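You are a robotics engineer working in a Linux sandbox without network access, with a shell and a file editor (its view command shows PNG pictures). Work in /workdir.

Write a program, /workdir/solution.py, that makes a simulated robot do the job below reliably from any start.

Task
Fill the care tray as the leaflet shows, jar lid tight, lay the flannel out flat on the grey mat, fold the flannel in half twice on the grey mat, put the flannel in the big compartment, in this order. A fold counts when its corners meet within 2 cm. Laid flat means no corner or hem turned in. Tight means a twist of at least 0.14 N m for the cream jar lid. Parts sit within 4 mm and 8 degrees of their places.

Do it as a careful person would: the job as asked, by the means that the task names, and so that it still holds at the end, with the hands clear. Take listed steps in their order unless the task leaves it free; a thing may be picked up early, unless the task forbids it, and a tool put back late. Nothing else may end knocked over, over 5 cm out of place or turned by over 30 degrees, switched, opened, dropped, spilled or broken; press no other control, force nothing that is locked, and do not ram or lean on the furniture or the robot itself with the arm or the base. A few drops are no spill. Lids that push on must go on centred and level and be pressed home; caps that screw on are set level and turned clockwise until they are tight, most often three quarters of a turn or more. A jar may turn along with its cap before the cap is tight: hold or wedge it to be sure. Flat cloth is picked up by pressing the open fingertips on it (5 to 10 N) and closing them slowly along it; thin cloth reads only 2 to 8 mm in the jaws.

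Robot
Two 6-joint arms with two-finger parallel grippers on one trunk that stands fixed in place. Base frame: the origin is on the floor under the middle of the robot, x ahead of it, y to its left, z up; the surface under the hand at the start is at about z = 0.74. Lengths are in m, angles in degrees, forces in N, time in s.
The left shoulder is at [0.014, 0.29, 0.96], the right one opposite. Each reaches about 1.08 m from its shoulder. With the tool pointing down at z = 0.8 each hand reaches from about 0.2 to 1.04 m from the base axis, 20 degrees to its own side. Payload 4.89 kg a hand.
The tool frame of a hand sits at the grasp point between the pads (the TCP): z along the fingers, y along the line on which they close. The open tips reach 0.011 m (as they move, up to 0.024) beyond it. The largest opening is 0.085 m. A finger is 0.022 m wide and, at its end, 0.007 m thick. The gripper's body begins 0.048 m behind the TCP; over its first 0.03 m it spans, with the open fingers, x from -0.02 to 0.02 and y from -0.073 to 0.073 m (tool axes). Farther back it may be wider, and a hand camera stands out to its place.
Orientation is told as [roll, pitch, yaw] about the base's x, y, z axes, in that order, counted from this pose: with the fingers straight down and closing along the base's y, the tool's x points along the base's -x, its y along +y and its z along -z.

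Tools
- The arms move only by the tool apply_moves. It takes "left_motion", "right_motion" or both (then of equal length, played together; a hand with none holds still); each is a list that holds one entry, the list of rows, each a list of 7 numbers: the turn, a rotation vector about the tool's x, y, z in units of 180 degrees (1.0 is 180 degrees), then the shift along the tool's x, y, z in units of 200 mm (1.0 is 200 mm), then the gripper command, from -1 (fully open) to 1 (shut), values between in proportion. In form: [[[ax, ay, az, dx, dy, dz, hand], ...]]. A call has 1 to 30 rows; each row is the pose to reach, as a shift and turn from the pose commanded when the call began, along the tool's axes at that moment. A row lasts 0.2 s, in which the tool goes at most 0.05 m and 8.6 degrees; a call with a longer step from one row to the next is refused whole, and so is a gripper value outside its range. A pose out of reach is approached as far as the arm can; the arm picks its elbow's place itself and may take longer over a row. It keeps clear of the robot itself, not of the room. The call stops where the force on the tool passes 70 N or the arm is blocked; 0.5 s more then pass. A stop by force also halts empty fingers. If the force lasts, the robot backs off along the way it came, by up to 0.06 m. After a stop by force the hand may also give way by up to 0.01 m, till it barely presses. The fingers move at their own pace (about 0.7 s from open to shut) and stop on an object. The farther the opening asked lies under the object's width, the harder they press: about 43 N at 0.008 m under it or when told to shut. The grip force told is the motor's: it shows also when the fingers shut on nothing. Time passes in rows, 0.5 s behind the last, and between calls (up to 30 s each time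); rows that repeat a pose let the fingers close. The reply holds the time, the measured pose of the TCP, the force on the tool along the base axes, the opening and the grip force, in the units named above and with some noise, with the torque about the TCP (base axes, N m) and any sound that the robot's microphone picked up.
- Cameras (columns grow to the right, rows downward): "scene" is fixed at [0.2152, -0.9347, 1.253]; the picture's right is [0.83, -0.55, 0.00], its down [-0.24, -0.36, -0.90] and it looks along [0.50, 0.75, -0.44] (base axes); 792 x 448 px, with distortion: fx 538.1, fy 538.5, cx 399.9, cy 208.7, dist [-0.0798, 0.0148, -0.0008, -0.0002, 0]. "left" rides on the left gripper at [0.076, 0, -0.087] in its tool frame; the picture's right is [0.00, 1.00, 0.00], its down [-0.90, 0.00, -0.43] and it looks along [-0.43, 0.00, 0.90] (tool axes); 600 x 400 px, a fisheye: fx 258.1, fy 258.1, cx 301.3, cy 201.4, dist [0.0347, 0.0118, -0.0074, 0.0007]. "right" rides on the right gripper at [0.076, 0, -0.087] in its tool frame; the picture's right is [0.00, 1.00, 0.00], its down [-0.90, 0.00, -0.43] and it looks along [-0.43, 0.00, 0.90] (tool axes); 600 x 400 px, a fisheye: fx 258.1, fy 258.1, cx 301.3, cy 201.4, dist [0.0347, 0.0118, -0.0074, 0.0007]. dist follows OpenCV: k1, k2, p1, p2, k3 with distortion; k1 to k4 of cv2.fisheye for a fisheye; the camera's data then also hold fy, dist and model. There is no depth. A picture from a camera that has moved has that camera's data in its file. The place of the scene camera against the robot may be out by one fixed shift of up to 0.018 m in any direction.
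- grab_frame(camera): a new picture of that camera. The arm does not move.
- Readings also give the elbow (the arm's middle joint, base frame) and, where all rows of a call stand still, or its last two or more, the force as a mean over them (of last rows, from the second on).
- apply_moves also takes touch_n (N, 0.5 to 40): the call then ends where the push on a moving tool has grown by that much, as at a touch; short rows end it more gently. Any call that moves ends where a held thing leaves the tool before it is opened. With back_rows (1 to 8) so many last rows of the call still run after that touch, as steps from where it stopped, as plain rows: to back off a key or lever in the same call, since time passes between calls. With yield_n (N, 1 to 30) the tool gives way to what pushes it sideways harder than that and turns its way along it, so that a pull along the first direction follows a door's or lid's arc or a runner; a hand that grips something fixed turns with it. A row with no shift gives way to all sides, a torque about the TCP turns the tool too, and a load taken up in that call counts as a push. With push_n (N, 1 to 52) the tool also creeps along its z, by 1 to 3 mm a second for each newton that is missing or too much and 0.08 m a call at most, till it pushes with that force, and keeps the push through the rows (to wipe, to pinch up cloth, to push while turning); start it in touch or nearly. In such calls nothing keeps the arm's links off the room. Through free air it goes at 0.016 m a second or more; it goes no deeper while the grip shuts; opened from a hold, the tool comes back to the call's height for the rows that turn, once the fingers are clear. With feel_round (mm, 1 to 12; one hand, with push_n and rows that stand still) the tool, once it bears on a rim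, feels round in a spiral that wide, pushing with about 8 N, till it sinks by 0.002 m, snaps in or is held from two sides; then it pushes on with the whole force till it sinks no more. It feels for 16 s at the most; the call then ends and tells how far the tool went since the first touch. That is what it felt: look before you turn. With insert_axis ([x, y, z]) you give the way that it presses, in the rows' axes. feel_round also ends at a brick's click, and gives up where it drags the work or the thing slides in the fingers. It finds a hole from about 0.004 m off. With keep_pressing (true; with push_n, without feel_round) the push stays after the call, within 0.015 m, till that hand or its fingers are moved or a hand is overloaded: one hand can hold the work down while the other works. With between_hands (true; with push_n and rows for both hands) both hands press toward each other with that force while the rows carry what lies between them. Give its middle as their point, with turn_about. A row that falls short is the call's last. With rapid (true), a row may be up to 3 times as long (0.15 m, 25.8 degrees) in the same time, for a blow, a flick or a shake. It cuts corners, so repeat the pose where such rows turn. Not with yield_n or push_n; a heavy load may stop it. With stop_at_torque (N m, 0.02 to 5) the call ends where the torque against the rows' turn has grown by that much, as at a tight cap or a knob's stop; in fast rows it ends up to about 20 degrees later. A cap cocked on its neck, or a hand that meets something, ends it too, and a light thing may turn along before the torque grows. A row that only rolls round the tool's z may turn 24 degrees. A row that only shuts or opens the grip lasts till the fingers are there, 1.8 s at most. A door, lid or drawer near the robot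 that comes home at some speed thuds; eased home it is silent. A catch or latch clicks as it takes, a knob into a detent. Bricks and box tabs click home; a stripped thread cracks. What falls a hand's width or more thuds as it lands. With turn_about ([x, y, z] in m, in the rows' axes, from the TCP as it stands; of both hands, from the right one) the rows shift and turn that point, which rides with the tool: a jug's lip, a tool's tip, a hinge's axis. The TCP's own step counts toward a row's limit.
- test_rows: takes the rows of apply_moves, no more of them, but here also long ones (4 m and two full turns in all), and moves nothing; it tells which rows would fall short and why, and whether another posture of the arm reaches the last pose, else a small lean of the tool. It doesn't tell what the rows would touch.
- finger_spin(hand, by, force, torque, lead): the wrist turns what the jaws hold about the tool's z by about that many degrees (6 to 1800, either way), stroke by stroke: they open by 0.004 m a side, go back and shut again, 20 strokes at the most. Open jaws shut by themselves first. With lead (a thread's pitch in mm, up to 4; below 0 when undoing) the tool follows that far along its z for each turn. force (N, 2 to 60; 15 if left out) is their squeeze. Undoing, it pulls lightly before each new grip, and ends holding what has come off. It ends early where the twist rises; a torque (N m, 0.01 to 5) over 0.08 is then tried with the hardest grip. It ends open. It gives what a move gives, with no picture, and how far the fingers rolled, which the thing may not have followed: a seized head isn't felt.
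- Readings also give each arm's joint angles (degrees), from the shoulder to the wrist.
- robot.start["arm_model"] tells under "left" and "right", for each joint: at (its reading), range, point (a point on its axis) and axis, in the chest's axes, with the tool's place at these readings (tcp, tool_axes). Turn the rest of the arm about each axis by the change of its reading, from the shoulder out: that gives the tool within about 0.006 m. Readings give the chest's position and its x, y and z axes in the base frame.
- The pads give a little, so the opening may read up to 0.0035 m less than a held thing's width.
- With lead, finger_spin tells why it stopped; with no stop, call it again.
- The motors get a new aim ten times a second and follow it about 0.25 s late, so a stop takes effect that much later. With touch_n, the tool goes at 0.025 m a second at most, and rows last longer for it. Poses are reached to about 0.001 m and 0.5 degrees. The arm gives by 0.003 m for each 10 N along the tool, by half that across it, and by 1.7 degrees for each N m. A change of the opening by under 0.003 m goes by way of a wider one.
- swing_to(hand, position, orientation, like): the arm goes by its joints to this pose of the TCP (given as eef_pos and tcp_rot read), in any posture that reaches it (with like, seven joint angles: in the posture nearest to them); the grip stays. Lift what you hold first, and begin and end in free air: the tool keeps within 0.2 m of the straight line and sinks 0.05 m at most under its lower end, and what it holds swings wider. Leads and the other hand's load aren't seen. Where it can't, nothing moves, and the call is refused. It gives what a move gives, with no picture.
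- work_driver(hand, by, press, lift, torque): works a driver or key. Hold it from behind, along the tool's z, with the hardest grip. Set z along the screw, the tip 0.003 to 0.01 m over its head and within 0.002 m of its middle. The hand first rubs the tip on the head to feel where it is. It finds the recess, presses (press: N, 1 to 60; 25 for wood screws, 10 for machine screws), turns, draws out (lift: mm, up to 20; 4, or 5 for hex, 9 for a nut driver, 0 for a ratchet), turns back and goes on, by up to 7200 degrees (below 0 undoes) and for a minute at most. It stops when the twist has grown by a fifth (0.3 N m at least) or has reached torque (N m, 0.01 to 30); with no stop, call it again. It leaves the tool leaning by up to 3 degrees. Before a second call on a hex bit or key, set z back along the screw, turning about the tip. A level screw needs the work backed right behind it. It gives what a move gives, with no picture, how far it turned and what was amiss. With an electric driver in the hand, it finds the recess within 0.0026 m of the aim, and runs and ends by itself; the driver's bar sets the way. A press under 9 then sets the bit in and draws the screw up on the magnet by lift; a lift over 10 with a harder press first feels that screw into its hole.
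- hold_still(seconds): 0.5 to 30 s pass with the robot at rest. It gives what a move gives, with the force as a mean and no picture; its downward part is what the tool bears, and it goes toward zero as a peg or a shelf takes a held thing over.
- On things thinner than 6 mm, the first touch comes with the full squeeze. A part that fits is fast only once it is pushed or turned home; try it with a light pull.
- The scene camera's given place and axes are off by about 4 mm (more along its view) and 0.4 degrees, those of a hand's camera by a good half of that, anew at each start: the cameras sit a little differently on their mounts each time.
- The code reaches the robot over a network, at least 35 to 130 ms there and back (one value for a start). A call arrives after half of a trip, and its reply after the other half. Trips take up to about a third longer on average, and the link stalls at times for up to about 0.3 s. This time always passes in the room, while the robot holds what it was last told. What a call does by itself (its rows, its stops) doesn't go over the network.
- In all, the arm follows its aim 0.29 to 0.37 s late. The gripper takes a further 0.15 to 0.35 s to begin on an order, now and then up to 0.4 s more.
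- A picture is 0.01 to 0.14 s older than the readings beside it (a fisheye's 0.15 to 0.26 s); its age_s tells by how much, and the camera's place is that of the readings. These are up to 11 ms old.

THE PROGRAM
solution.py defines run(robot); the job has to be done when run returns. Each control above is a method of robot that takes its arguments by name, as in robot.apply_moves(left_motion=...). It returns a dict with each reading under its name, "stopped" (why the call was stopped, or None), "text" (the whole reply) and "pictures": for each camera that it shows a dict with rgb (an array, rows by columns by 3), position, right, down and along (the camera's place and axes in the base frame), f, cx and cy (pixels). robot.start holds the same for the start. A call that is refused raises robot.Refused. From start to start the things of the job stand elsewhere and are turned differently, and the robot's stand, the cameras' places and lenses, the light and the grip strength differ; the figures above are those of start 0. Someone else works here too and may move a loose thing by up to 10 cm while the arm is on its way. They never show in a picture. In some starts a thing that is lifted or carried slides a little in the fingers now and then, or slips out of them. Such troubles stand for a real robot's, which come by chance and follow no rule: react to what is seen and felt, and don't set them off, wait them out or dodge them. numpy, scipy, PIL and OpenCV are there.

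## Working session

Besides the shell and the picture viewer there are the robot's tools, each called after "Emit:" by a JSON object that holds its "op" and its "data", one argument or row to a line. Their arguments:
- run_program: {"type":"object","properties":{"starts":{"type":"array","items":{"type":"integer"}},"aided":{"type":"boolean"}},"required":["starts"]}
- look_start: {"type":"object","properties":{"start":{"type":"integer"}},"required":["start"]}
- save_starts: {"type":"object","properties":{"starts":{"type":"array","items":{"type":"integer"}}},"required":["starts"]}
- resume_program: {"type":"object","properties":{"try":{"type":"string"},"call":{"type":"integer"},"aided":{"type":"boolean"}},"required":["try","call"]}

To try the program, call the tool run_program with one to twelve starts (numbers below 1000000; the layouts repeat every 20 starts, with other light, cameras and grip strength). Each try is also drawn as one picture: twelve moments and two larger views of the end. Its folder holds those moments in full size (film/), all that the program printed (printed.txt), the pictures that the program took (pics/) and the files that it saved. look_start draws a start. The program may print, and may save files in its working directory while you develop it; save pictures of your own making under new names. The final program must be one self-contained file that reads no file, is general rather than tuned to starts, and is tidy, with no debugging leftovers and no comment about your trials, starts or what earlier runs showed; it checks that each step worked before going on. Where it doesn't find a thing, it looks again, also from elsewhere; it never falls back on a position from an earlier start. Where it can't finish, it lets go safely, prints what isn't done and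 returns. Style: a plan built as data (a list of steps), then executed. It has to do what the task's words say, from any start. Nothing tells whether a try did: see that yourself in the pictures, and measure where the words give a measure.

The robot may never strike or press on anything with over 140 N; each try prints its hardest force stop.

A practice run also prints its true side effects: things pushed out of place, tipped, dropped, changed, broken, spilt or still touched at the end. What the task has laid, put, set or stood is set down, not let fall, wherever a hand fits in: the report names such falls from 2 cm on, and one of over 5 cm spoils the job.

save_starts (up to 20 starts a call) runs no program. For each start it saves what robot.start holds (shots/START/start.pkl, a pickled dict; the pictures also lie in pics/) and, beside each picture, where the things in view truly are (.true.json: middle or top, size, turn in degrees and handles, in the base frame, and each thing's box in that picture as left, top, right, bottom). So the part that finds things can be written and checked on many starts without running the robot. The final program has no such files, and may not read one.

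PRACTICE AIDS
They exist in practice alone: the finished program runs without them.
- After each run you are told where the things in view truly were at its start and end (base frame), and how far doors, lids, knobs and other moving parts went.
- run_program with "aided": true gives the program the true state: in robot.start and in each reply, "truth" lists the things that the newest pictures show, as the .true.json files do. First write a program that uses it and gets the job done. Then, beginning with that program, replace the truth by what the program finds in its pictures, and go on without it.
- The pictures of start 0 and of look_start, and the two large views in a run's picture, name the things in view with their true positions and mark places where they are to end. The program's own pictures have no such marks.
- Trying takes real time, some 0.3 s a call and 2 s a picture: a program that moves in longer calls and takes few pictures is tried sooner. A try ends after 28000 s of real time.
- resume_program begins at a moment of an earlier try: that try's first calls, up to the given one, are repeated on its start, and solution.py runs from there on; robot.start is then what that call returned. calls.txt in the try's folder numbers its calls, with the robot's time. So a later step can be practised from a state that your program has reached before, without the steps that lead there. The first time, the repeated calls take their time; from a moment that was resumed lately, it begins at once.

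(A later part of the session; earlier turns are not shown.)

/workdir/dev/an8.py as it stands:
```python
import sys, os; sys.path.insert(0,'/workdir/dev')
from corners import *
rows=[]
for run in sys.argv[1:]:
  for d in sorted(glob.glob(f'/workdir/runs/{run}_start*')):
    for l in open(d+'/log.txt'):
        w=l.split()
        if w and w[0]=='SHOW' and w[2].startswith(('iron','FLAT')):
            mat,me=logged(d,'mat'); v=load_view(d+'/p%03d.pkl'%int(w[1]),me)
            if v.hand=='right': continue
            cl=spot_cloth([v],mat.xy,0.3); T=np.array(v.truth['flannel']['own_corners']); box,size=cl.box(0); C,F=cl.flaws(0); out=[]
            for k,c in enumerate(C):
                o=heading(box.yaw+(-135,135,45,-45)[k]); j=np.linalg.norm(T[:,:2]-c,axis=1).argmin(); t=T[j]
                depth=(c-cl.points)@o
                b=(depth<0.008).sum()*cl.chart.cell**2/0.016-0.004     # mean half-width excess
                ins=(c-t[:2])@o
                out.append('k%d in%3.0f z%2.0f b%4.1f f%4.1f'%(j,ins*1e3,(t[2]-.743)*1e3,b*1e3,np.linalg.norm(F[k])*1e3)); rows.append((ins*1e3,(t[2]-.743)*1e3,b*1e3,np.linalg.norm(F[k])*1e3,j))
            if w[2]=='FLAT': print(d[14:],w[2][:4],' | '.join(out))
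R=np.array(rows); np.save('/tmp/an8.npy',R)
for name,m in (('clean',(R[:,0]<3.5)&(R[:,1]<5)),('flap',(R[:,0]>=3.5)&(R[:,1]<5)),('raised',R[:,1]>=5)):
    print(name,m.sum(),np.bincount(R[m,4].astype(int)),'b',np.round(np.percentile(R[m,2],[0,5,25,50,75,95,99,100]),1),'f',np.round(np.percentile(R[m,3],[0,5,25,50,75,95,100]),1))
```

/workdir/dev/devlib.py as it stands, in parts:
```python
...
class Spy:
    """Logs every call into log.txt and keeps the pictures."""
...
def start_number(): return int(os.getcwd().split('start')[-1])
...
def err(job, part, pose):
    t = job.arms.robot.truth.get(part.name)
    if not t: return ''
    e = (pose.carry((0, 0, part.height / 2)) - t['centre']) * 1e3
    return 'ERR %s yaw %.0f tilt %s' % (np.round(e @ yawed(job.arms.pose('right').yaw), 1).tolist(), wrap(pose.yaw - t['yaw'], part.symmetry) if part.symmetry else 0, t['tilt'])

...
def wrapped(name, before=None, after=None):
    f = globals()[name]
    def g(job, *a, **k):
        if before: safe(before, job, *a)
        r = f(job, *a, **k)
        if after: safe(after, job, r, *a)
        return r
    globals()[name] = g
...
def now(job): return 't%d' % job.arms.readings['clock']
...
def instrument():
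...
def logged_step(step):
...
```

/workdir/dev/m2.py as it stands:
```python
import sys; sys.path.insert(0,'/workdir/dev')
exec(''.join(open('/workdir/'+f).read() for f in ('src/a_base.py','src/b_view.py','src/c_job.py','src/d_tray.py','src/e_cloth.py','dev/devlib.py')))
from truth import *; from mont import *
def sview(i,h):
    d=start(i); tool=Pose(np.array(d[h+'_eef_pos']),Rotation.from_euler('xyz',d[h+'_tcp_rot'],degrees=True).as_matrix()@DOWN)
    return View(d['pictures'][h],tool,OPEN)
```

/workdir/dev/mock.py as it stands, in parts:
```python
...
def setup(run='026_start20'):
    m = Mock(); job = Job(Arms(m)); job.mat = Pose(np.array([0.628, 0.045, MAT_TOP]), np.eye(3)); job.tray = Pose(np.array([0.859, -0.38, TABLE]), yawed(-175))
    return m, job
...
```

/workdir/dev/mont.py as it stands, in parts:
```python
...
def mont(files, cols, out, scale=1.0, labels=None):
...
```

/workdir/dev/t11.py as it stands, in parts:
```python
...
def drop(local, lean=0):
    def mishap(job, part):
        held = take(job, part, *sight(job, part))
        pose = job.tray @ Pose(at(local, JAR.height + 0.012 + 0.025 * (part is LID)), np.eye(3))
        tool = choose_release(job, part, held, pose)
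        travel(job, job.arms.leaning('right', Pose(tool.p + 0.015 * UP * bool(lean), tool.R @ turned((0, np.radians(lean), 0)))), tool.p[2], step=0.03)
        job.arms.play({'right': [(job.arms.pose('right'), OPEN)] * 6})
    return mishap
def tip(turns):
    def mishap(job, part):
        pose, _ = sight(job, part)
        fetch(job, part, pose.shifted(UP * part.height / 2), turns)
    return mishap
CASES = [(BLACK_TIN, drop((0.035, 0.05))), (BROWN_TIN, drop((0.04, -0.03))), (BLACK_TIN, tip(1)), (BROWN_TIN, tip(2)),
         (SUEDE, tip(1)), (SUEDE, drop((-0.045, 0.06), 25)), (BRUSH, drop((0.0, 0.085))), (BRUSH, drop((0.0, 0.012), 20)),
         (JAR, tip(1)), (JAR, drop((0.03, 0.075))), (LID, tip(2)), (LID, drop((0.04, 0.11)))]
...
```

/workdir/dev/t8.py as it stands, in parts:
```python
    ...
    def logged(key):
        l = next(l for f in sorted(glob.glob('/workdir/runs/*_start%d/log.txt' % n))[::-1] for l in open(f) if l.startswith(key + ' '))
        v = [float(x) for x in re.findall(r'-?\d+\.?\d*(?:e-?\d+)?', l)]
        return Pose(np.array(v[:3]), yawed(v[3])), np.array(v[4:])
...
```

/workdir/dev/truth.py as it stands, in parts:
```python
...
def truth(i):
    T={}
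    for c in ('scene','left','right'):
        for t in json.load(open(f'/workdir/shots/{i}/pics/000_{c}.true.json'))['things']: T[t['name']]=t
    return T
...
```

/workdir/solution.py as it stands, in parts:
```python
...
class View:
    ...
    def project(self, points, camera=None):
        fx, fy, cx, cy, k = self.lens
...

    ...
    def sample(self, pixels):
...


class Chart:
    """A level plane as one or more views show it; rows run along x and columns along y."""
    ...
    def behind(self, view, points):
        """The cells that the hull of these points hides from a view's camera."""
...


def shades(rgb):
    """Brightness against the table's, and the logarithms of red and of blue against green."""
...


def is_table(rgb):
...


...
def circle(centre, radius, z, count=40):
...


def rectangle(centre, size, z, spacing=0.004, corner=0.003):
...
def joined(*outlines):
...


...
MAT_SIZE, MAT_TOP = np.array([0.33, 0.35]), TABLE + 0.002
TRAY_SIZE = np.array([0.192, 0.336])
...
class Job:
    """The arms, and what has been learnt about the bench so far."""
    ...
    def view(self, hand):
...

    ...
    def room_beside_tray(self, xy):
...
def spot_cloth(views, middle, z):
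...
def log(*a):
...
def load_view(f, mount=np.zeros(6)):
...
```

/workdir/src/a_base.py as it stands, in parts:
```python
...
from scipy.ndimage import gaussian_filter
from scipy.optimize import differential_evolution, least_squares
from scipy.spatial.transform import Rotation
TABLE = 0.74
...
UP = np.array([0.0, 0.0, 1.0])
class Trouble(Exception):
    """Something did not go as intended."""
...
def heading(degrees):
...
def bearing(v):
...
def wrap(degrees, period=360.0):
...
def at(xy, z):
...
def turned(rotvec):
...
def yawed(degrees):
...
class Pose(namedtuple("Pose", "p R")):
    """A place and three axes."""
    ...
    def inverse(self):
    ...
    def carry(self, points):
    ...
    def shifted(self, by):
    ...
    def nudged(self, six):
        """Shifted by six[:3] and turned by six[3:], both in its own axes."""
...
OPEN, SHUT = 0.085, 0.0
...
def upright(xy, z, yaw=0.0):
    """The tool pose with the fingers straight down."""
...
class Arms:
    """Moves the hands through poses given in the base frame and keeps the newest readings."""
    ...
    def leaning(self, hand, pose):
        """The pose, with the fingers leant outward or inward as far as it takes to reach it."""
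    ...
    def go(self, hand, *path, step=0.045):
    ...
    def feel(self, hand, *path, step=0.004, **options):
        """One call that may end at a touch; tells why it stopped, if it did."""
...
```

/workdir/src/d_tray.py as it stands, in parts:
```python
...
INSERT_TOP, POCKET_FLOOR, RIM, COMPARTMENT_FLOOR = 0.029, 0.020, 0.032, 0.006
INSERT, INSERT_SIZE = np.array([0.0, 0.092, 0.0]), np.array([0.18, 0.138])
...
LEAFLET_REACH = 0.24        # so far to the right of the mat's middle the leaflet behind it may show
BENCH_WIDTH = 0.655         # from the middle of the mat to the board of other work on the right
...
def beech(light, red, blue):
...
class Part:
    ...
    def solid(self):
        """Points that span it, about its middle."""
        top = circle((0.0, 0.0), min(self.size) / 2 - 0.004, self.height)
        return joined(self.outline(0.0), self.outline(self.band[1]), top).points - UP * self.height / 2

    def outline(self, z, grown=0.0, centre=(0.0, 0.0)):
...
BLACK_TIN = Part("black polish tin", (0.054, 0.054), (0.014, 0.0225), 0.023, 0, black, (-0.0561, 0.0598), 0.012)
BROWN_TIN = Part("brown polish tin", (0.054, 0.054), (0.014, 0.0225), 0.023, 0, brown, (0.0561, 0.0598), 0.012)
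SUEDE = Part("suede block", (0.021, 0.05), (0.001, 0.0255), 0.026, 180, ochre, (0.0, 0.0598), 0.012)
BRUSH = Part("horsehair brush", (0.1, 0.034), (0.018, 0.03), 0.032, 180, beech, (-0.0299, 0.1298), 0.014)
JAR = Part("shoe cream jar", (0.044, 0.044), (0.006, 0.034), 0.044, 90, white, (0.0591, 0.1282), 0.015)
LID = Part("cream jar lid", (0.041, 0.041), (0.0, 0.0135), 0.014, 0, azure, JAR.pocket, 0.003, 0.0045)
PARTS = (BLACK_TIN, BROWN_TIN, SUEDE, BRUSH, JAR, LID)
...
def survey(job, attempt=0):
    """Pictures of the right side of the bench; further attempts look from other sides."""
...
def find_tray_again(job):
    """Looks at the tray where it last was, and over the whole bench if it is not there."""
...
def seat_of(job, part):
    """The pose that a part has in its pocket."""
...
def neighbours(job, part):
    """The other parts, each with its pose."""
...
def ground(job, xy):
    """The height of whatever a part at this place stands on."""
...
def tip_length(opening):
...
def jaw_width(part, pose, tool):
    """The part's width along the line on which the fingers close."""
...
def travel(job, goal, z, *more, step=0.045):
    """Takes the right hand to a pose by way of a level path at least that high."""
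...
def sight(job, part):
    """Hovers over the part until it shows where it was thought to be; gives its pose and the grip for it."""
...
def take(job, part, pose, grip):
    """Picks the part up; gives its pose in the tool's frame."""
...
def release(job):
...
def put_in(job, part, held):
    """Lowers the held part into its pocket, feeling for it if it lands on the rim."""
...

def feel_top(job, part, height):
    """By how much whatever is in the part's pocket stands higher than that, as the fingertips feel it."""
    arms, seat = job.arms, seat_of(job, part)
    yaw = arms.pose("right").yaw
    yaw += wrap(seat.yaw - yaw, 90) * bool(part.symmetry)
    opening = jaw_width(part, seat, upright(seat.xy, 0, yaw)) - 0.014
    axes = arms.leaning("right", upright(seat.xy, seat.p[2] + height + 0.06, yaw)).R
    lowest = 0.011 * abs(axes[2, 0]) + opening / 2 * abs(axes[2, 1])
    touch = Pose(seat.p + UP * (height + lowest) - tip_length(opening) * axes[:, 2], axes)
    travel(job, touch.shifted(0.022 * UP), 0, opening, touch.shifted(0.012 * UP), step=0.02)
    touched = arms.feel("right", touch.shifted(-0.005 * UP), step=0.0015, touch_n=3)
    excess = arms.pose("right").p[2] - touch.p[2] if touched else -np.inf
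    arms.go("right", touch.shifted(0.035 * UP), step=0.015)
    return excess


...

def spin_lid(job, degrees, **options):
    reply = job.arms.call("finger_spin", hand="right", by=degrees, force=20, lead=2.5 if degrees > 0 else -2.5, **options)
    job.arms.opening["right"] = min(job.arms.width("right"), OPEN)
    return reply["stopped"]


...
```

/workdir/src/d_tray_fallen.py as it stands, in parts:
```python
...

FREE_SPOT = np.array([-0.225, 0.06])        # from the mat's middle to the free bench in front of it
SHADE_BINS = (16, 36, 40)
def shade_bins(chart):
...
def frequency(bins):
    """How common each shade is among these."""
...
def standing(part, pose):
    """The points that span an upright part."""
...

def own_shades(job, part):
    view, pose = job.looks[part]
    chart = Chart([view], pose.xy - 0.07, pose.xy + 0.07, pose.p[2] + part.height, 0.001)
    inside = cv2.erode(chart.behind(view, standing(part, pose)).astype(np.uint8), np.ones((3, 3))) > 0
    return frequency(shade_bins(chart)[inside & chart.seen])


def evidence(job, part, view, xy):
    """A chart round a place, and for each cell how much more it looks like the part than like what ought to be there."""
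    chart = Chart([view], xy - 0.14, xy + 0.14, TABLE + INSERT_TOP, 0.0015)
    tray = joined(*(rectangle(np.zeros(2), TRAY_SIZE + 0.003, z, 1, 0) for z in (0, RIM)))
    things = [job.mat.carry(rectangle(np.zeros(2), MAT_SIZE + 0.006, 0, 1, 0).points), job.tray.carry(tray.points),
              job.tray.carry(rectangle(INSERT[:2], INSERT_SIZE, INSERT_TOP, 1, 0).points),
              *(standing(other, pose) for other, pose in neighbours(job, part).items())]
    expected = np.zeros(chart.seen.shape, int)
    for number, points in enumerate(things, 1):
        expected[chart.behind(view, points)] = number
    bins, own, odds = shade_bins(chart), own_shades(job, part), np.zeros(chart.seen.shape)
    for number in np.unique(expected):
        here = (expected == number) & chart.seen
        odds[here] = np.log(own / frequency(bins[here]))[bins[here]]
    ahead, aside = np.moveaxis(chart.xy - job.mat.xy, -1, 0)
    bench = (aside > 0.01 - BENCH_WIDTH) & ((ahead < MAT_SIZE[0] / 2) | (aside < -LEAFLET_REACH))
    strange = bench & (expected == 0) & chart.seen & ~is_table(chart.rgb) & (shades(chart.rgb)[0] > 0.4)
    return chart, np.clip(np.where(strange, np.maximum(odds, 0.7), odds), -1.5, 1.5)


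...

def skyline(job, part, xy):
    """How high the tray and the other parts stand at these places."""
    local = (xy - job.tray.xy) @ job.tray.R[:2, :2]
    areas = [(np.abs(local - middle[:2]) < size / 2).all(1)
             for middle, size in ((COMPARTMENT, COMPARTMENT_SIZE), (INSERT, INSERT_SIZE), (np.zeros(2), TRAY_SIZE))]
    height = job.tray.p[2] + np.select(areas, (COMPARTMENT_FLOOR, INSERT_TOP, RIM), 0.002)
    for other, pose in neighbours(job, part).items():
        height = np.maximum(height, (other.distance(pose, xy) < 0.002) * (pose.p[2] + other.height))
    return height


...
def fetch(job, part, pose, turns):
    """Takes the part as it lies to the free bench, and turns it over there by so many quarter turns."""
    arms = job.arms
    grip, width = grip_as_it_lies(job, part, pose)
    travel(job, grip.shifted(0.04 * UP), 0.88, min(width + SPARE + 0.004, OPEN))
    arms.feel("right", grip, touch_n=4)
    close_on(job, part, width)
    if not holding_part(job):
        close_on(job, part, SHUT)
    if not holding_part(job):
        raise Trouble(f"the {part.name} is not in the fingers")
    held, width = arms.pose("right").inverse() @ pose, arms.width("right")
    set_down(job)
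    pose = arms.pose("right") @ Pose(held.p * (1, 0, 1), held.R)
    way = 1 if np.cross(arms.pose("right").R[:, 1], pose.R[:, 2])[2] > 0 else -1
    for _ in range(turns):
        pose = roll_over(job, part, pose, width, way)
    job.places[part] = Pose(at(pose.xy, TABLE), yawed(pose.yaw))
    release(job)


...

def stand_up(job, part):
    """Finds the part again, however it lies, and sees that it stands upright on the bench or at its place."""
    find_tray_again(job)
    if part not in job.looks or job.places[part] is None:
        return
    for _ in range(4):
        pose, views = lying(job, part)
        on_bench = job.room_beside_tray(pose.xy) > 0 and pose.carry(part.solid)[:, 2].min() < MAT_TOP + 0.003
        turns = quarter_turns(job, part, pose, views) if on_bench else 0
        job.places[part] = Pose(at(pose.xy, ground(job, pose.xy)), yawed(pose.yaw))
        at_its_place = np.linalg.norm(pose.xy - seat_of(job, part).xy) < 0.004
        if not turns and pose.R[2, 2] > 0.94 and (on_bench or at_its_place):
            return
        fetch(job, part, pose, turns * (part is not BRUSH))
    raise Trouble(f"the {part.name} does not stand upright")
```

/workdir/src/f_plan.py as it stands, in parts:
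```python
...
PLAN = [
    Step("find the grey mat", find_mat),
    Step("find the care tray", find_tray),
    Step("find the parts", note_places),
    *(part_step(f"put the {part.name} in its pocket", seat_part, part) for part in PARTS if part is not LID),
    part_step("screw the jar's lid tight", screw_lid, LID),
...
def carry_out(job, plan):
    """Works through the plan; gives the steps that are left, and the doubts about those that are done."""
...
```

View /workdir/view/a.png

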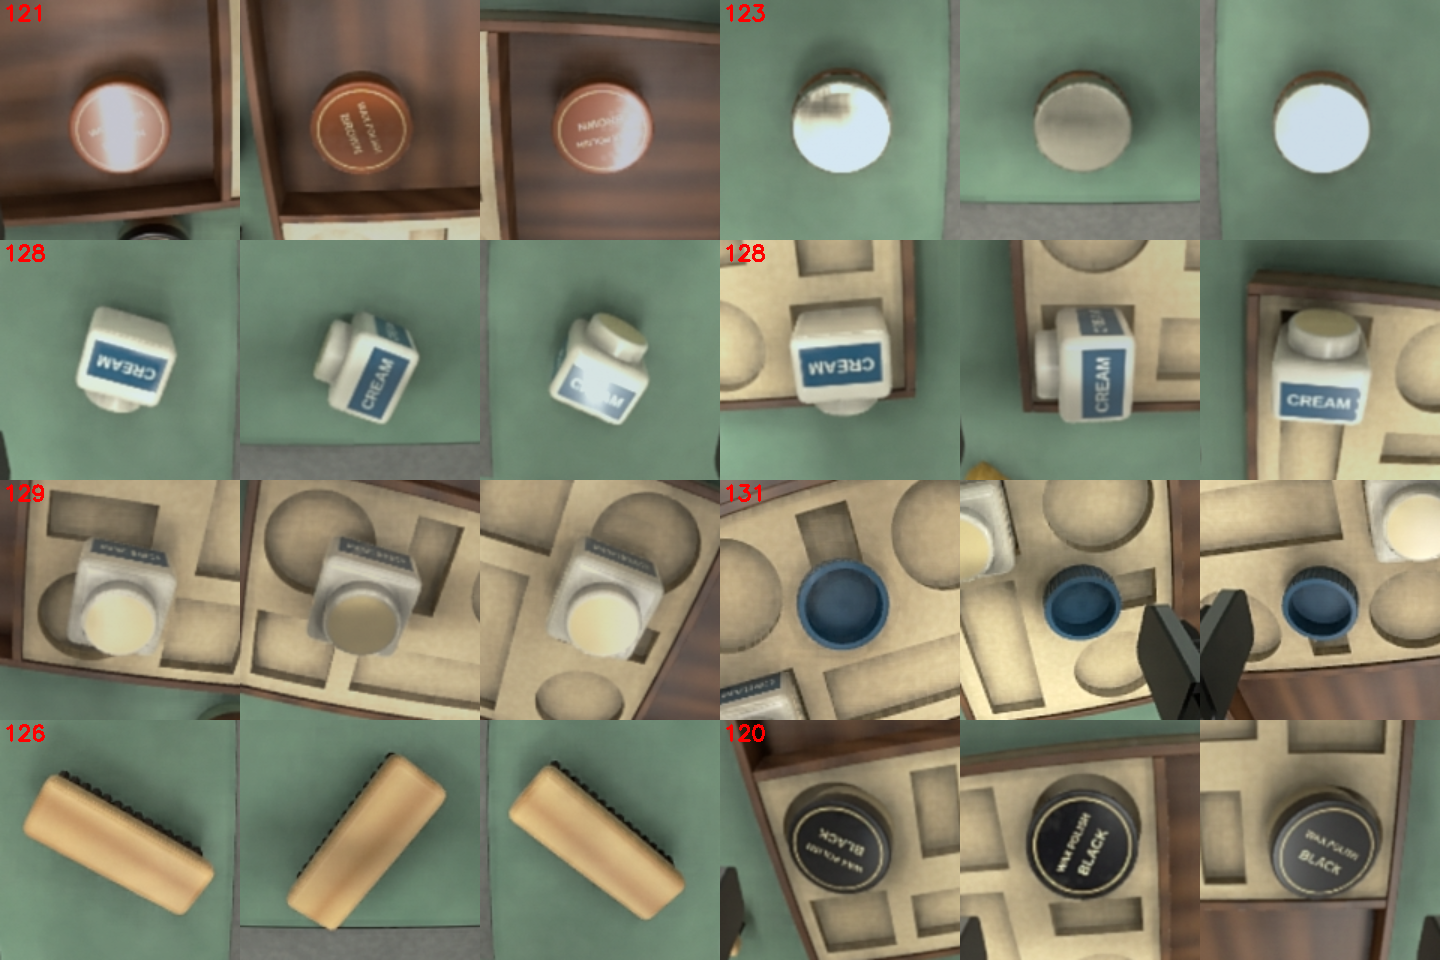

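```bash
cd /workdir && grep "^#54" runs/055_start128/log.txt | cut -c100-400; python3 - <<'EOF'
s = open('src/d_tray_fallen.py').read()
i = s.index('def evidence('); j = s.index('def skyline(')
s = s[:i] + '''def expected(job, part, chart, view):
    """Numbers the cells by what ought to show there: 0 for the bench, then the mat, the tray, its insert and each part."""
    tray = joined(*(rectangle(np.zeros(2), TRAY_SIZE + 0.003, z, 1, 0) for z in (0, RIM)))
    things = [job.mat.carry(rectangle(np.zeros(2), MAT_SIZE + 0.006, 0, 1, 0).points), job.tray.carry(tray.points),
              job.tray.carry(rectangle(INSERT[:2], INSERT_SIZE, INSERT_TOP, 1, 0).points),
              *(standing(other, pose) for other, pose in neighbours(job, part).items())]
    numbers = np.zeros(chart.seen.shape, int)
    for number, points in enumerate(things, 1):
        numbers[chart.behind(view, points)] = number
    return np.where(chart.seen, numbers, -1)


def evidence(job, part, view, xy, reach=0.14):
    """A chart round a place, and for each cell how much more it looks like the part than like what ought to be there.

    The look of a wide surface is taken from the rest of it, beyond where the part itself could reach.
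    """
    chart = Chart([view], xy - reach, xy + reach, TABLE + INSERT_TOP, reach / 93)
    numbers, bins, own = expected(job, part, chart, view), shade_bins(chart), own_shades(job, part) + 1.2e-4
    odds = np.zeros(chart.seen.shape)
    for row, column in np.ndindex(12, 12):
        block = np.s_[16 * row:16 * row + 16, 16 * column:16 * column + 16]
        beyond = np.linalg.norm(chart.xy - chart.xy[block].mean((0, 1)), axis=-1) > max(part.size) + 0.005
        for number in set(numbers[block].flat) - {-1}:
            usual = numbers == number
            usual &= beyond | ((usual & beyond).sum() < 0.4 * usual.sum())
            odds[block] += (numbers[block] == number) * np.log(own / frequency(bins[usual]))[bins[block]]
    ahead, aside = np.moveaxis(chart.xy - job.mat.xy, -1, 0)
    bench = (aside > 0.01 - BENCH_WIDTH) & ((ahead < MAT_SIZE[0] / 2) | (aside < -LEAFLET_REACH))
    return chart, np.clip(odds, -1.5, np.where(bench & ~is_table(chart.rgb), 1.5, -0.5 * chart.seen))


def likeliest(part, charts, odds):
    blurred = gaussian_filter(sum(odds), 0.25 * np.mean(part.size) / charts[0].cell)
    return charts[0].xy[np.unravel_index(blurred.argmax(), blurred.shape)]


def fit_solid(job, part, views, xy):
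    """The pose about its middle, turned in any way, that best explains the views; and the mean evidence for it."""
    charts, odds = zip(*(evidence(job, part, view, xy) for view in views))
    peak, solid = likeliest(part, charts, odds), part.solid
    floors = (TABLE, MAT_TOP if job.room_beside_tray(peak) > 0.03 else TABLE + POCKET_FLOOR + JAR.height)

    def pose_of(state):
        axes = turned(state[3:])
        return Pose(state[:3] - UP * (solid @ axes[2]).min(), axes)

    def covered(state):
        points = pose_of(state).carry(solid)
        return np.concatenate([each[chart.behind(view, points)] for view, chart, each in zip(views, charts, odds)])

    def misfit(state):
        return -covered(state).sum()

    bounds = [*zip(peak - 0.025, peak + 0.025), floors, *[(-2 * np.pi, 2 * np.pi)] * 3]
    found = differential_evolution(misfit, bounds, maxiter=100, popsize=12, tol=0.002, seed=0, polish=False).x
    fits = []
    for turn in np.pi / 2 * np.array([(0, 0, 0), (1, 0, 0), (-1, 0, 0), (0, 1, 0), (0, -1, 0), (2, 0, 0)]):
        state = np.r_[found[:3], (Rotation.from_rotvec(found[3:]) * Rotation.from_rotvec(turn)).as_rotvec()]
        simplex = [state, *(state + np.diag([0.003, 0.003, -0.003, 0.15, 0.15, 0.15]))]
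        fits.append(minimize(misfit, state, method="Nelder-Mead", bounds=bounds,
                             options={"initial_simplex": simplex, "maxfev": 250}))
    best = min(fits, key=lambda fit: fit.fun)
    pose = pose_of(best.x)
    upside_down = part is not JAR and pose.R[2, 2] < 0
    return pose.nudged((0, 0, 0, np.pi * upside_down, 0, 0)), -best.fun / max(len(covered(best.x)), 1)


def lying(job, part):
    """Looks from three sides at where the part should be; gives its pose about its middle, and the views."""
    xy = job.places[part].xy
    for attempt in range(4):
        views = [job.look("right", xy - 0.06 * heading(yaw), 0.21, yaw) for yaw in (-95, 0, 95)]
        pose, strength = fit_solid(job, part, views, xy)
        if strength > 0.4 and np.linalg.norm(pose.xy - xy) < 0.06:
            return pose, views
        xy = pose.xy
        if strength <= 0.4:
            middle = job.mat.xy + (0, -0.25)
            xy = likeliest(part, *zip(*(evidence(job, part, view, middle, 0.42) for view in survey(job, attempt))))
    raise Trouble(f"the {part.name} does not show clearly")


def quarter_turns(job, part, pose, views):
    """How many quarter turns a part that lies on the bench is from standing upright."""
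    top = pose.carry(part.solid)[:, 2].max()
    face = Pose(at(pose.xy, top), yawed(lie(part, pose))).carry(np.r_[part.outline(0, -0.008).points, part.outline(0, -0.016).points])
    seen = [shades(view.sample(view.project(face)[None])) for view in views]
    if part is BRUSH:
        return int(max(np.mean(beech(*each)) for each in seen) < 0.65)
    if abs(pose.R[2, 2]) < 0.7:
        return 1
    if part is LID:
        return 2 * (feel_height(job, Pose(at(pose.xy, top), np.eye(3)), 0.0, SHUT) < -0.004)
    if part in (BLACK_TIN, BROWN_TIN):
        return 2 * (min(np.median(light) for light, _, _ in seen) > 0.9)
    return 2 * (pose.R[2, 2] < 0)


''' + s[j:]
s = s.replace('''def own_shades(''', '''def lie(part, pose):
    """The yaw that a part has, or would have if it were rolled upright about its longer side."""
    return bearing(pose.R[:2, 0]) if part.size[0] > part.size[1] else pose.yaw


def own_shades(''')
open('src/d_tray_fallen.py', 'w').write(s)
a = open('src/a_base.py').read().replace('differential_evolution, least_squares', 'differential_evolution, least_squares, minimize'); open('src/a_base.py', 'w').write(a)
d = open('src/d_tray.py').read()
d = d.replace("top = circle((0.0, 0.0), min(self.size) / 2 - 0.004, self.height)", "top = circle((0.0, 0.0), 0.35 * min(self.size), self.height)")
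i = d.index('def feel_top('); j = d.index('def spin_lid(')
d = d[:i] + '''def feel_height(job, top, yaw, opening):
    """By how much the fingertips meet something above that place; minus infinity if they meet nothing."""
    arms = job.arms
    axes = arms.leaning("right", upright(top.xy, top.p[2] + 0.06, yaw)).R
    lowest = 0.011 * abs(axes[2, 0]) + opening / 2 * abs(axes[2, 1])
    touch = Pose(top.p + UP * lowest - tip_length(opening) * axes[:, 2], axes)
    travel(job, touch.shifted(0.022 * UP), 0, opening, touch.shifted(0.012 * UP), step=0.02)
    touched = arms.feel("right", touch.shifted(-0.005 * UP), step=0.0015, touch_n=3)
    excess = arms.pose("right").p[2] - touch.p[2] if touched else -np.inf
    arms.go("right", touch.shifted(0.035 * UP), step=0.015)
    return excess


def feel_top(job, part, height):
    """By how much whatever is in the part's pocket stands higher than that."""
    seat, yaw = seat_of(job, part), job.arms.pose("right").yaw
    yaw += wrap(seat.yaw - yaw, 90) * bool(part.symmetry)
    return feel_height(job, seat.shifted(height * UP), yaw, jaw_width(part, seat, upright(seat.xy, 0, yaw)) - 0.014)


def sits(job, part):
    """Feels whether the part has gone down to the floor of its pocket."""
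    return -0.004 < feel_top(job, part, part.height) <= 0.0025


def seat_part(job, part):
    """Puts a part in its pocket, unless it has come to rest there already."""
    if part not in job.seated:
        put_in(job, part, take(job, part, *sight(job, part)))
        job.places[part] = seat_of(job, part)
        if not sits(job, part):
            raise Trouble(f"the {part.name} does not sit in its pocket")
        job.seated.append(part)


''' + d[j:]
open('src/d_tray.py', 'w').write(d)
s = open('src/d_tray_fallen.py').read()
i = s.index('def stand_up(')
s = s[:i] + '''def stand_up(job, part):
    """Finds the part again, however it lies, and sees that it stands upright on the bench or sits in its pocket."""
    find_tray_again(job)
    if part not in job.looks or job.places[part] is None:
        return
    for _ in range(4):
        pose, views = lying(job, part)
        job.places[part] = Pose(at(pose.xy, ground(job, pose.xy)), yawed(lie(part, pose)))
        on_bench = job.room_beside_tray(pose.xy) > 0 and pose.carry(part.solid)[:, 2].min() < MAT_TOP + 0.003
        at_pocket = part is not LID and np.linalg.norm(pose.xy - seat_of(job, part).xy) < 0.004
        turns = quarter_turns(job, part, pose, views) if on_bench or at_pocket else 0
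        level = abs(pose.R[2, 0]) < 0.2 if part is BRUSH else pose.R[2, 2] > 0.94
        if not turns and on_bench and level:
            return
        if not turns and at_pocket and sits(job, part):
            job.seated.append(part)
            return
        fetch(job, part, pose, turns * (on_bench and part is not BRUSH))
    raise Trouble(f"the {part.name} does not stand upright")


'''
s = s.replace("job.places[part] = Pose(at(pose.xy, TABLE), yawed(pose.yaw))", "job.places[part] = Pose(at(pose.xy, TABLE), yawed(lie(part, pose)))")
open('src/d_tray_fallen.py', 'w').write(s)
open('dev/fallen.py', 'w').write('''from corners import *
import solution, time
from multiprocessing import Pool
def case(a):
    d, n, name = a; part = next(p for p in PARTS if p.name == name); L = open(d + '/log.txt').read().split('\\n')
    mat, _ = logged(d, 'mat'); tray, me = logged(d, 'tray'); pics = sorted(glob.glob(d + '/p*.pkl')); num = lambda f: int(f[-7:-4])
    views = [load_view(f, me) for f in [f for f in pics if num(f) <= n][-3:]]
    k = next(k for k, l in enumerate(L) if l.startswith('SIGHT ' + name)); m = int(next(l for l in L[k::-1] if ' pic ' in l).split()[0][1:])
    look = load_view(d + '/p%03d.pkl' % m, me)
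    def pose(p, t): return Pose(np.array(t['centre']) - UP * p.height / 2, yawed(t['yaw']))
    job = Job(None, mat=mat, tray=tray); job.looks[part] = (look, pose(part, look.truth[name]))
    tr = {}
    for f in pics:
        if num(f) <= n: tr.update({t['name']: t for t in pickle.load(open(f, 'rb'))['read'].get('truth') or []})
    job.places = {p: pose(p, tr[p.name]) for p in PARTS if p.name in tr}
    xy = np.mean([v.camera.xy - heading(v.tool.yaw) * (0.13 * 0.21 - 0.06) for v in views], 0); t = tr[name]
    if np.linalg.norm(xy - t['centre'][:2]) > 0.12 and 'all' not in sys.argv: return None
    t0 = time.time(); p, s = fit_solid(job, part, views, xy); dt = time.time() - t0
    solution.feel_height = lambda *a: 0
    ims = [cv2.resize(np.uint8(np.clip(128 + 80 * evidence(job, part, v, xy)[1], 0, 255)), (130, 130)) for v in views]
    return '%s %d %s str %.2f tilt %.0f/%d lie %.0f/%d err %s turns %d  %.1fs' % (d[-3:], n, name.split()[-1], s, np.degrees(np.arccos(p.R[2, 2])), t['tilt'], lie(part, p), t['yaw'], np.round((p.p - t['centre']) * 1e3).astype(int), quarter_turns(job, part, p, views), dt), np.hstack(ims)
if __name__ == '__main__':
    C = [(d, int(l.split()[1]), l.split(' str ')[0].split(' ', 2)[2]) for d in sorted(glob.glob(f'/workdir/runs/{sys.argv[1]}_start*')) for l in open(d + '/log.txt') if l.startswith('SOLID')]
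    R = [r for r in Pool(2).map(case, C, 1) if r]
    print('\\n'.join(r[0] for r in R))
    from mont import mont; mont([cv2.cvtColor(r[1], cv2.COLOR_GRAY2BGR) for r in R], 4, '/workdir/view/a.png', 1, [r[0][:7] for r in R])
''')
EOF
dev/mk t11 && cd dev && time OMP_NUM_THREADS=1 python3 fallen.py 055 2>&1 | tail -n 40
```

```text
d out of reach, approached as far as the arm can: row 9 (row 9: the arm would meet the other arm; short by 0.001 m and 4.0 degrees)
120 42 tin str 1.23 tilt 45/13 lie -29/153 err [-2  1  3] turns 0  1.5s
120 55 tin str 1.13 tilt 0/0 lie 0/117 err [0 1 0] turns 0  1.7s
121 41 tin str 0.45 tilt 5/0 lie 1/19 err [ 1  1 -3] turns 0  2.0s
122 47 tin str 0.82 tilt 90/85 lie 152/61 err [0 1 0] turns 1  1.9s
122 64 tin str 1.08 tilt 0/0 lie 3/82 err [0 0 0] turns 0  1.9s
123 52 tin str 0.73 tilt 0/180 lie -0/-123 err [0 1 1] turns 2  1.8s
124 48 block str 1.35 tilt 90/90 lie 135/-125 err [ 0 -1  2] turns 1  1.9s
124 65 block str 1.40 tilt 2/180 lie 55/-125 err [-1  0  2] turns 0  1.4s
125 42 block str 1.33 tilt 13/17 lie 88/-92 err [1 0 0] turns 0  1.6s
125 55 block str 1.40 tilt 1/0 lie 48/-132 err [0 0 0] turns 0  1.8s
126 42 brush str 0.59 tilt 82/0 lie -90/90 err [ 2 -1 -3] turns 0  2.0s
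126 55 brush str 1.34 tilt 90/0 lie -36/144 err [ 0 -1  1] turns 0  2.1s
126 68 brush str 1.36 tilt 89/0 lie -36/145 err [0 2 1] turns 0  2.1s
126 81 brush str 1.36 tilt 89/0 lie -36/145 err [1 0 1] turns 0  1.9s
127 41 brush str 1.06 tilt 73/1 lie -97/-95 err [ 1 -1 -3] turns 0  2.1s
127 54 brush str 1.35 tilt 89/0 lie -43/139 err [1 1 2] turns 0  1.6s
128 48 jar str 1.16 tilt 90/90 lie -28/152 err [1 1 1] turns 1  1.4s
128 66 jar str 1.13 tilt 91/90 lie -130/68 err [0 0 1] turns 1  1.7s
128 91 jar str 0.70 tilt 83/85 lie 38/-90 err [ 2 -1 -1] turns 1  2.0s
129 41 jar str 0.69 tilt 178/1 lie 162/-107 err [ -1   1 -15] turns 2  2.0s
129 117 jar str 0.54 tilt 88/1 lie -96/-107 err [-3  1 -9] turns 1  2.0s
130 57 lid str 1.38 tilt 0/0 lie 0/-93 err [0 1 0] turns 0  1.3s
130 63 lid str 1.30 tilt 0/0 lie -20/-93 err [0 0 0] turns 0  1.3s
131 59 lid str 1.05 tilt 6/180 lie -160/-161 err [0 0 2] turns 0  1.9s
131 81 lid str 0.90 tilt 14/180 lie 5/-161 err [0 1 2] turns 0  2.0s
131 103 lid str 0.90 tilt 15/180 lie 29/-161 err [0 0 2] turns 0  2.0s
real	0m33.116s
user	1m3.953s
sys	0m0.340s
```

View /workdir/view/a.png

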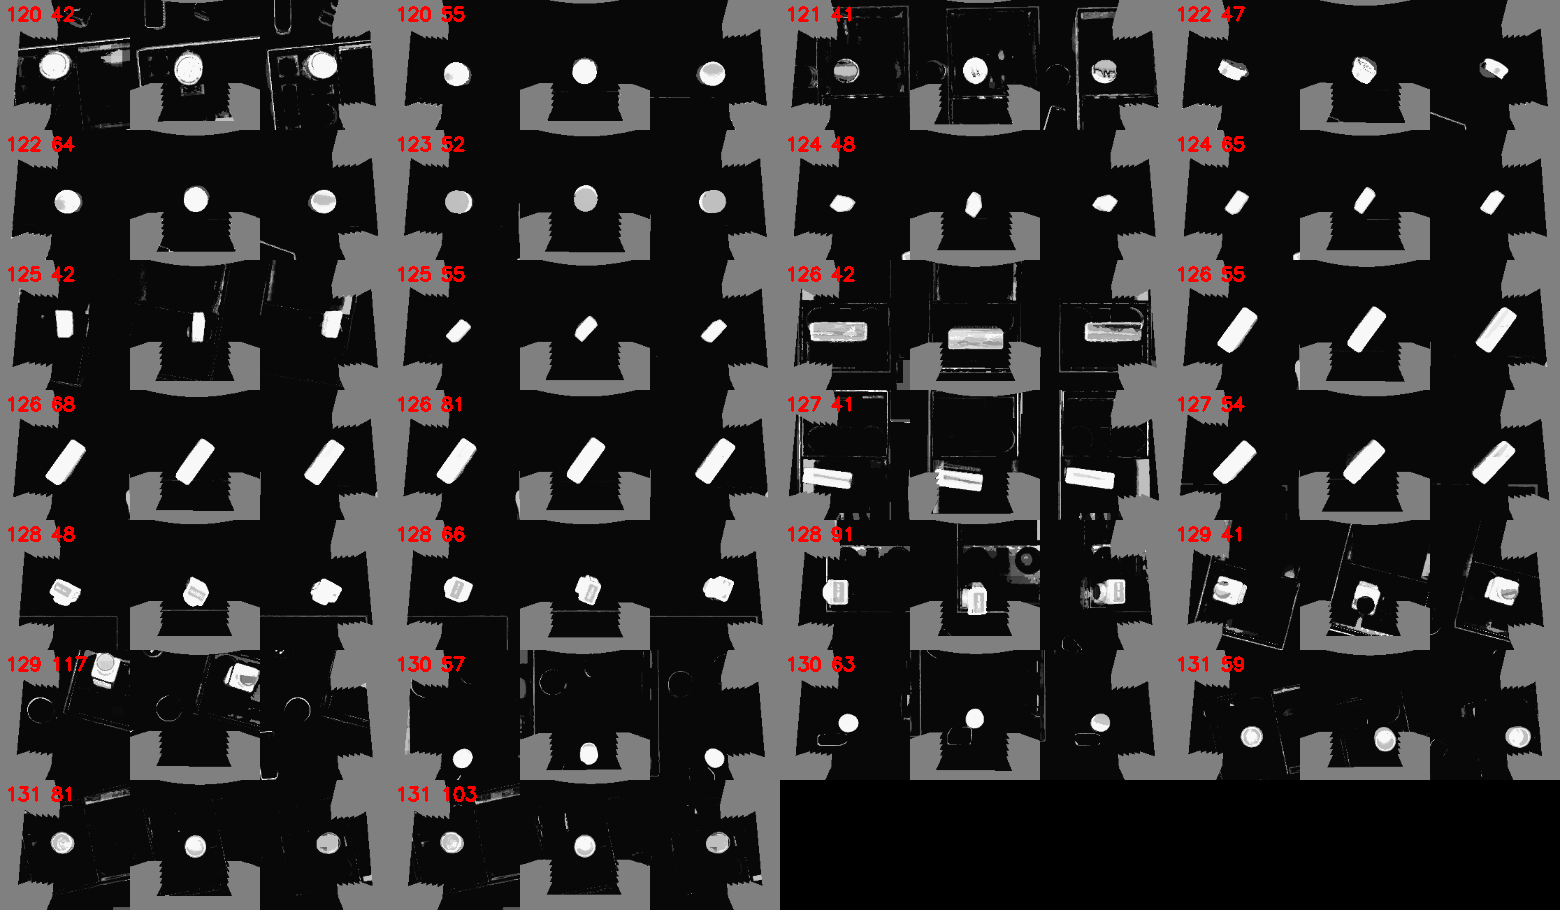

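```bash
cd /workdir && python3 - <<'EOF'
s = open('src/d_tray_fallen.py').read()
s = s.replace("FREE_SPOT = np.array([-0.225, 0.06]) ", "FREE_SPOT = np.array([-0.22, 0.0])   ")
s = s.replace("strength > 0.4 and", "strength > 0.35 and").replace("strength <= 0.4", "strength <= 0.35")
s = s.replace("""    floors = (TABLE, MAT_TOP if job.room_beside_tray(peak) > 0.03 else TABLE + POCKET_FLOOR + JAR.height)
""", """    on_insert = (np.abs(job.tray.inverse().carry(at(peak, 0)) - INSERT)[:2] < INSERT_SIZE / 2).all()
    floors = (TABLE + POCKET_FLOOR * on_insert,
              MAT_TOP if job.room_beside_tray(peak) > 0.03 else TABLE + POCKET_FLOOR + JAR.height)
""")
open('src/d_tray_fallen.py', 'w').write(s)
t = open('dev/t11.py').read()
t = t[:t.index('CASES =')] + '''CASES = [(BLACK_TIN, drop((0.055, -0.125))), (BROWN_TIN, drop((0.04, -0.03))), (LID, tip(1)), (BROWN_TIN, tip(2)),
         (SUEDE, drop((0.0, -0.02), 15)), (BRUSH, drop((0.075, -0.05))), (BRUSH, drop((0.0, 0.085))), (JAR, drop(JAR.pocket)),
         (JAR, tip(1)), (JAR, drop((0.03, 0.075))), (LID, tip(2)), (LID, drop((0.04, 0.11)))]
class Stop(BaseException): pass
def run(robot):
    global PATIENCE
    instrument(); job = Job(Arms(Spy(robot))); part, mishap = CASES[start_number() % 12]
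    def limit(job, *a):
        if job.arms.readings['clock'] > 880: raise Stop()
    wrapped('see_cloth', None, None); inner = see_cloth
    def limited(job, *a):
        r = inner(job, *a)
        if not job.folds: limit(job)
        return r
    globals()['see_cloth'] = limited
    steps = {s.things[0]: logged_step(s) for s in PLAN if s.things}
    log('CASE', part.name)
    carry_out(job, [logged_step(s) for s in PLAN[:3]] + [steps[JAR]] * (part is LID))
    first = [1]
    def act(job, part):
        if first and first.pop():
            mishap(job, part); raise Trouble('made on purpose')
        steps[part].act(job, part)
    PATIENCE = job.arms.readings['clock'] + 130
    left, _ = carry_out(job, [dataclasses.replace(steps[part], act=act)])
    with suppress(Trouble): release(job); job.look('right', job.tray.xy, 0.3)
    log('END', 'FAILED' if left else 'ok', now(job), err(job, part, seat_of(job, part)))
    PATIENCE = 5000
    import io, contextlib
    with suppress(Stop), contextlib.redirect_stdout(io.StringIO()):
        carry_out(job, [logged_step(PLAN[-5])])
        while job.arms.readings['clock'] < 700:
            left, _ = carry_out(job, [logged_step(s) for s in PLAN[-4:]]); log('DONE', len(left), now(job))
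'''
open('dev/t11.py', 'w').write(t)
EOF
dev/mk t11 && cd dev && OMP_NUM_THREADS=1 python3 fallen.py 055 all 2>&1 | grep "^12[189]\|^131" | cut -c1-90; cd ..; rm -f /tmp/mock_start20/log.txt; python3 /tmp/m2.py | tail -n 9
```

```text
121 41 tin str 0.45 tilt 5/0 lie 1/19 err [ 1  1 -3] turns 0  1.9s
121 63 tin str 0.00 tilt 46/0 lie 18/19 err [-23  30  70] turns 1  1.2s
121 85 tin str 0.60 tilt 89/0 lie 1/19 err [ 6 30 24] turns 1  1.9s
128 48 jar str 1.16 tilt 90/90 lie -28/152 err [1 1 1] turns 1  1.5s
128 66 jar str 1.13 tilt 91/90 lie -130/68 err [0 0 1] turns 1  1.7s
128 91 jar str 0.67 tilt 89/85 lie 61/-90 err [ 1 -1 -1] turns 1  2.0s
128 105 jar str 0.00 tilt 110/85 lie 103/-90 err [-145  -31   34] turns 1  0.7s
128 119 jar str 0.00 tilt 24/85 lie 41/-90 err [-136  -36   37] turns 0  0.8s
129 41 jar str 0.69 tilt 2/1 lie -17/-107 err [-1  1 -5] turns 0  1.8s
129 63 jar str 0.00 tilt 27/1 lie -2/-107 err [ 76 -75  37] turns 0  0.9s
129 85 jar str 0.00 tilt 75/1 lie 51/-107 err [ 53 -18  36] turns 1  0.7s
129 111 jar str 0.00 tilt 101/1 lie -10/-107 err [ 72 -42  21] turns 1  0.8s
129 117 jar str 0.52 tilt 9/1 lie -16/-107 err [ 0  2 -4] turns 0  1.9s
129 139 jar str 0.00 tilt 157/1 lie -76/-107 err [ 66 -80  21] turns 2  0.8s
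131 59 lid str 1.05 tilt 6/180 lie -12/-161 err [0 0 3] turns 0  1.9s
131 81 lid str 0.89 tilt 15/180 lie 28/-161 err [0 0 2] turns 0  2.0s
131 103 lid str 0.91 tilt 19/180 lie 52/-161 err [0 1 2] turns 0  1.6s
fold_once the flannel no longer lies flat on the mat
fold_again the lower layer was not caught
unfold ok
unfold ok
stow the layers of the folded flannel were not all caught
lay_flat the flannel does not lie flat
lay_flat the flannel does not lie flat
neat
0
```

```bash
cd /workdir && cat > /tmp/m3.py <<'EOF'
exec(open('/workdir/dev/mock.py').read())
from corners import logged
m, job = setup()
d = '/workdir/runs/054_start109'; job.mat, me = logged(d, 'mat'); job.tray, mt = logged(d, 'tray')
S = [l.split() for l in open(d + '/log.txt') if l.startswith('SHOW') and l.split()[2] in ('FLAT', 'fold1', 'fold2', 'stowed')][:4]
V = [load_view(d + '/p%03d.pkl' % int(w[1]), mt if w[2] == 'stowed' else me) for w in S]
cl = [spot_cloth([v], np.array(v.truth['flannel']['centre'][:2]), z) for v, z in zip(V, (0.745, 0.745, 0.748, 0.752))]
seq = []
def fake(job, *a):
    job.cloth = seq.pop(0) if seq else job.cloth; return job.cloth
solution.see_cloth = fake; solution.find_tray_again = lambda *a: None
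m.pic = pickle.load(open(d + '/p%03d.pkl' % int(S[0][1]), 'rb'))['pic']
instrument(); solution.is_cloth = lambda rgb: np.zeros(rgb.shape[:2], bool)
Arms.width = lambda s, h: 0.004
job.cloth = cl[0]; seq += [cl[0], cl[0], cl[0], cl[1], cl[2], cl[2], cl[3]]
print(carry_out(job, [logged_step(s) for s in PLAN[-4:]]))
# stand_up paths
d = '/workdir/runs/055_start131'; job.mat, _ = logged(d, 'mat'); job.tray, mt = logged(d, 'tray')
m.pic = pickle.load(open(d + '/p059.pkl', 'rb'))['pic']; v = load_view(d + '/p059.pkl', mt)
solution.holding_part = lambda job: True
for part in (LID, BRUSH):
    job.places = {part: Pose(np.array([0.66, -0.166, TABLE]), np.eye(3))}; job.looks = {part: (v, Pose(np.array([0.659, -0.166, 0.77]), np.eye(3)))}
    try: stand_up(job, part)
    except Trouble as e: print(e)
print(quarter_turns(job, LID, Pose(np.array([0.6, -0.3, 0.747]), np.eye(3)), [v]), sits(job, JAR))
print(open('/tmp/mock_start20/log.txt').read().count('DEVERR'))
EOF
rm -f /tmp/mock_start20/log.txt; timeout 250 python3 /tmp/m3.py; grep "TROUBLE\|DEVERR\|SQUARE" /tmp/mock_start20/log.txt | cut -c1-300 | head; python3 -m pyflakes solution.py 2>&1 | head
```

```text
Setback at 'fold the flannel in half': the flannel no longer lies flat on the mat
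Setback at 'lay the flannel out flat on the grey mat': the flannel does not lie flat
Setback at 'lay the flannel out flat on the grey mat': the flannel does not lie flat
Setback at 'lay the flannel out flat on the grey mat': the flannel does not lie flat
Setback at 'lay the flannel out flat on the grey mat': the flannel does not lie flat
Setback at 'lay the flannel out flat on the grey mat': the flannel does not lie flat
Setback at 'lay the flannel out flat on the grey mat': the flannel does not lie flat
Setback at 'lay the flannel out flat on the grey mat': the flannel does not lie flat
Setback at 'lay the flannel out flat on the grey mat': the flannel does not lie flat
Setback at 'lay the flannel out flat on the grey mat': the flannel does not lie flat
Setback at 'lay the flannel out flat on the grey mat': the flannel does not lie flat
Setback at 'lay the flannel out flat on the grey mat': the flannel does not lie flat
Setback at 'lay the flannel out flat on the grey mat': the flannel does not lie flat
([Step(aim='lay the flannel out flat on the grey mat', act=<function logged_step.<locals>.act_of.<locals>.act at 0x7f953c476de0>, things=(), mend=(<function logged_step.<locals>.act_of.<locals>.act at 0x7f953c476e80>,), back=0, tries=12), Step(aim='fold the flannel in half', act=<function logged_step.<locals>.act_of.<locals>.act at 0x7f953c476f20>, things=(), mend=(<function logged_step.<locals>.act_of.<locals>.act at 0x7f953c476fc0>,), back=1, tries=12), Step(aim='fold the flannel in half again', act=<function logged_step.<locals>.act_of.<locals>.act at 0x7f953c477060>, things=(), mend=(<function logged_step.<locals>.act_of.<locals>.act at 0x7f953c477100>,), back=2, tries=12), Step(aim='put the flannel in the big compartment', act=<function logged_step.<locals>.act_of.<locals>.act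 at 0x7f953c4771a0>, things=(), mend=(<function logged_step.<locals>.act_of.<locals>.act at 0x7f953c477240>,), back=3, tries=12)], {})
the cream jar lid does not stand upright
the horsehair brush does not show clearly
2 False
0
TROUBLE t0 Trouble the flannel no longer lies flat on the mat 
TROUBLE t0 Trouble the flannel does not lie flat 
TROUBLE t0 Trouble the flannel does not lie flat 
TROUBLE t0 Trouble the flannel does not lie flat 
TROUBLE t0 Trouble the flannel does not lie flat 
TROUBLE t0 Trouble the flannel does not lie flat 
TROUBLE t0 Trouble the flannel does not lie flat 
TROUBLE t0 Trouble the flannel does not lie flat 
TROUBLE t0 Trouble the flannel does not lie flat 
TROUBLE t0 Trouble the flannel does not lie flat 
python3.13: No module named pyflakes
```

```bash
cd /workdir && sed -i 's/seq += \[cl\[0\], cl\[0\], cl\[0\],/seq += [cl[0],/; s/PLAN\[-4:\]\]))/PLAN[-3:]])[1])/; /^# stand_up paths/,$d' /tmp/m3.py && rm -f /tmp/mock_start20/log.txt; timeout 250 python3 /tmp/m3.py | cut -c1-200 | head -5; grep "TROUBLE\|DEVERR\|SQUARE\|STEP" /tmp/mock_start20/log.txt | cut -c1-300 | head
```

```text
{}
STEP fold_once t0
STEP fold_again t0
SQUARE [0.1426, 0.1378] [0.1374, 0.1322, 0.1376, 0.1341]
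STEP stow t0
SQUARE [0.1431, 0.1382] [0.1352, 0.1299, 0.1368, 0.1389]
```

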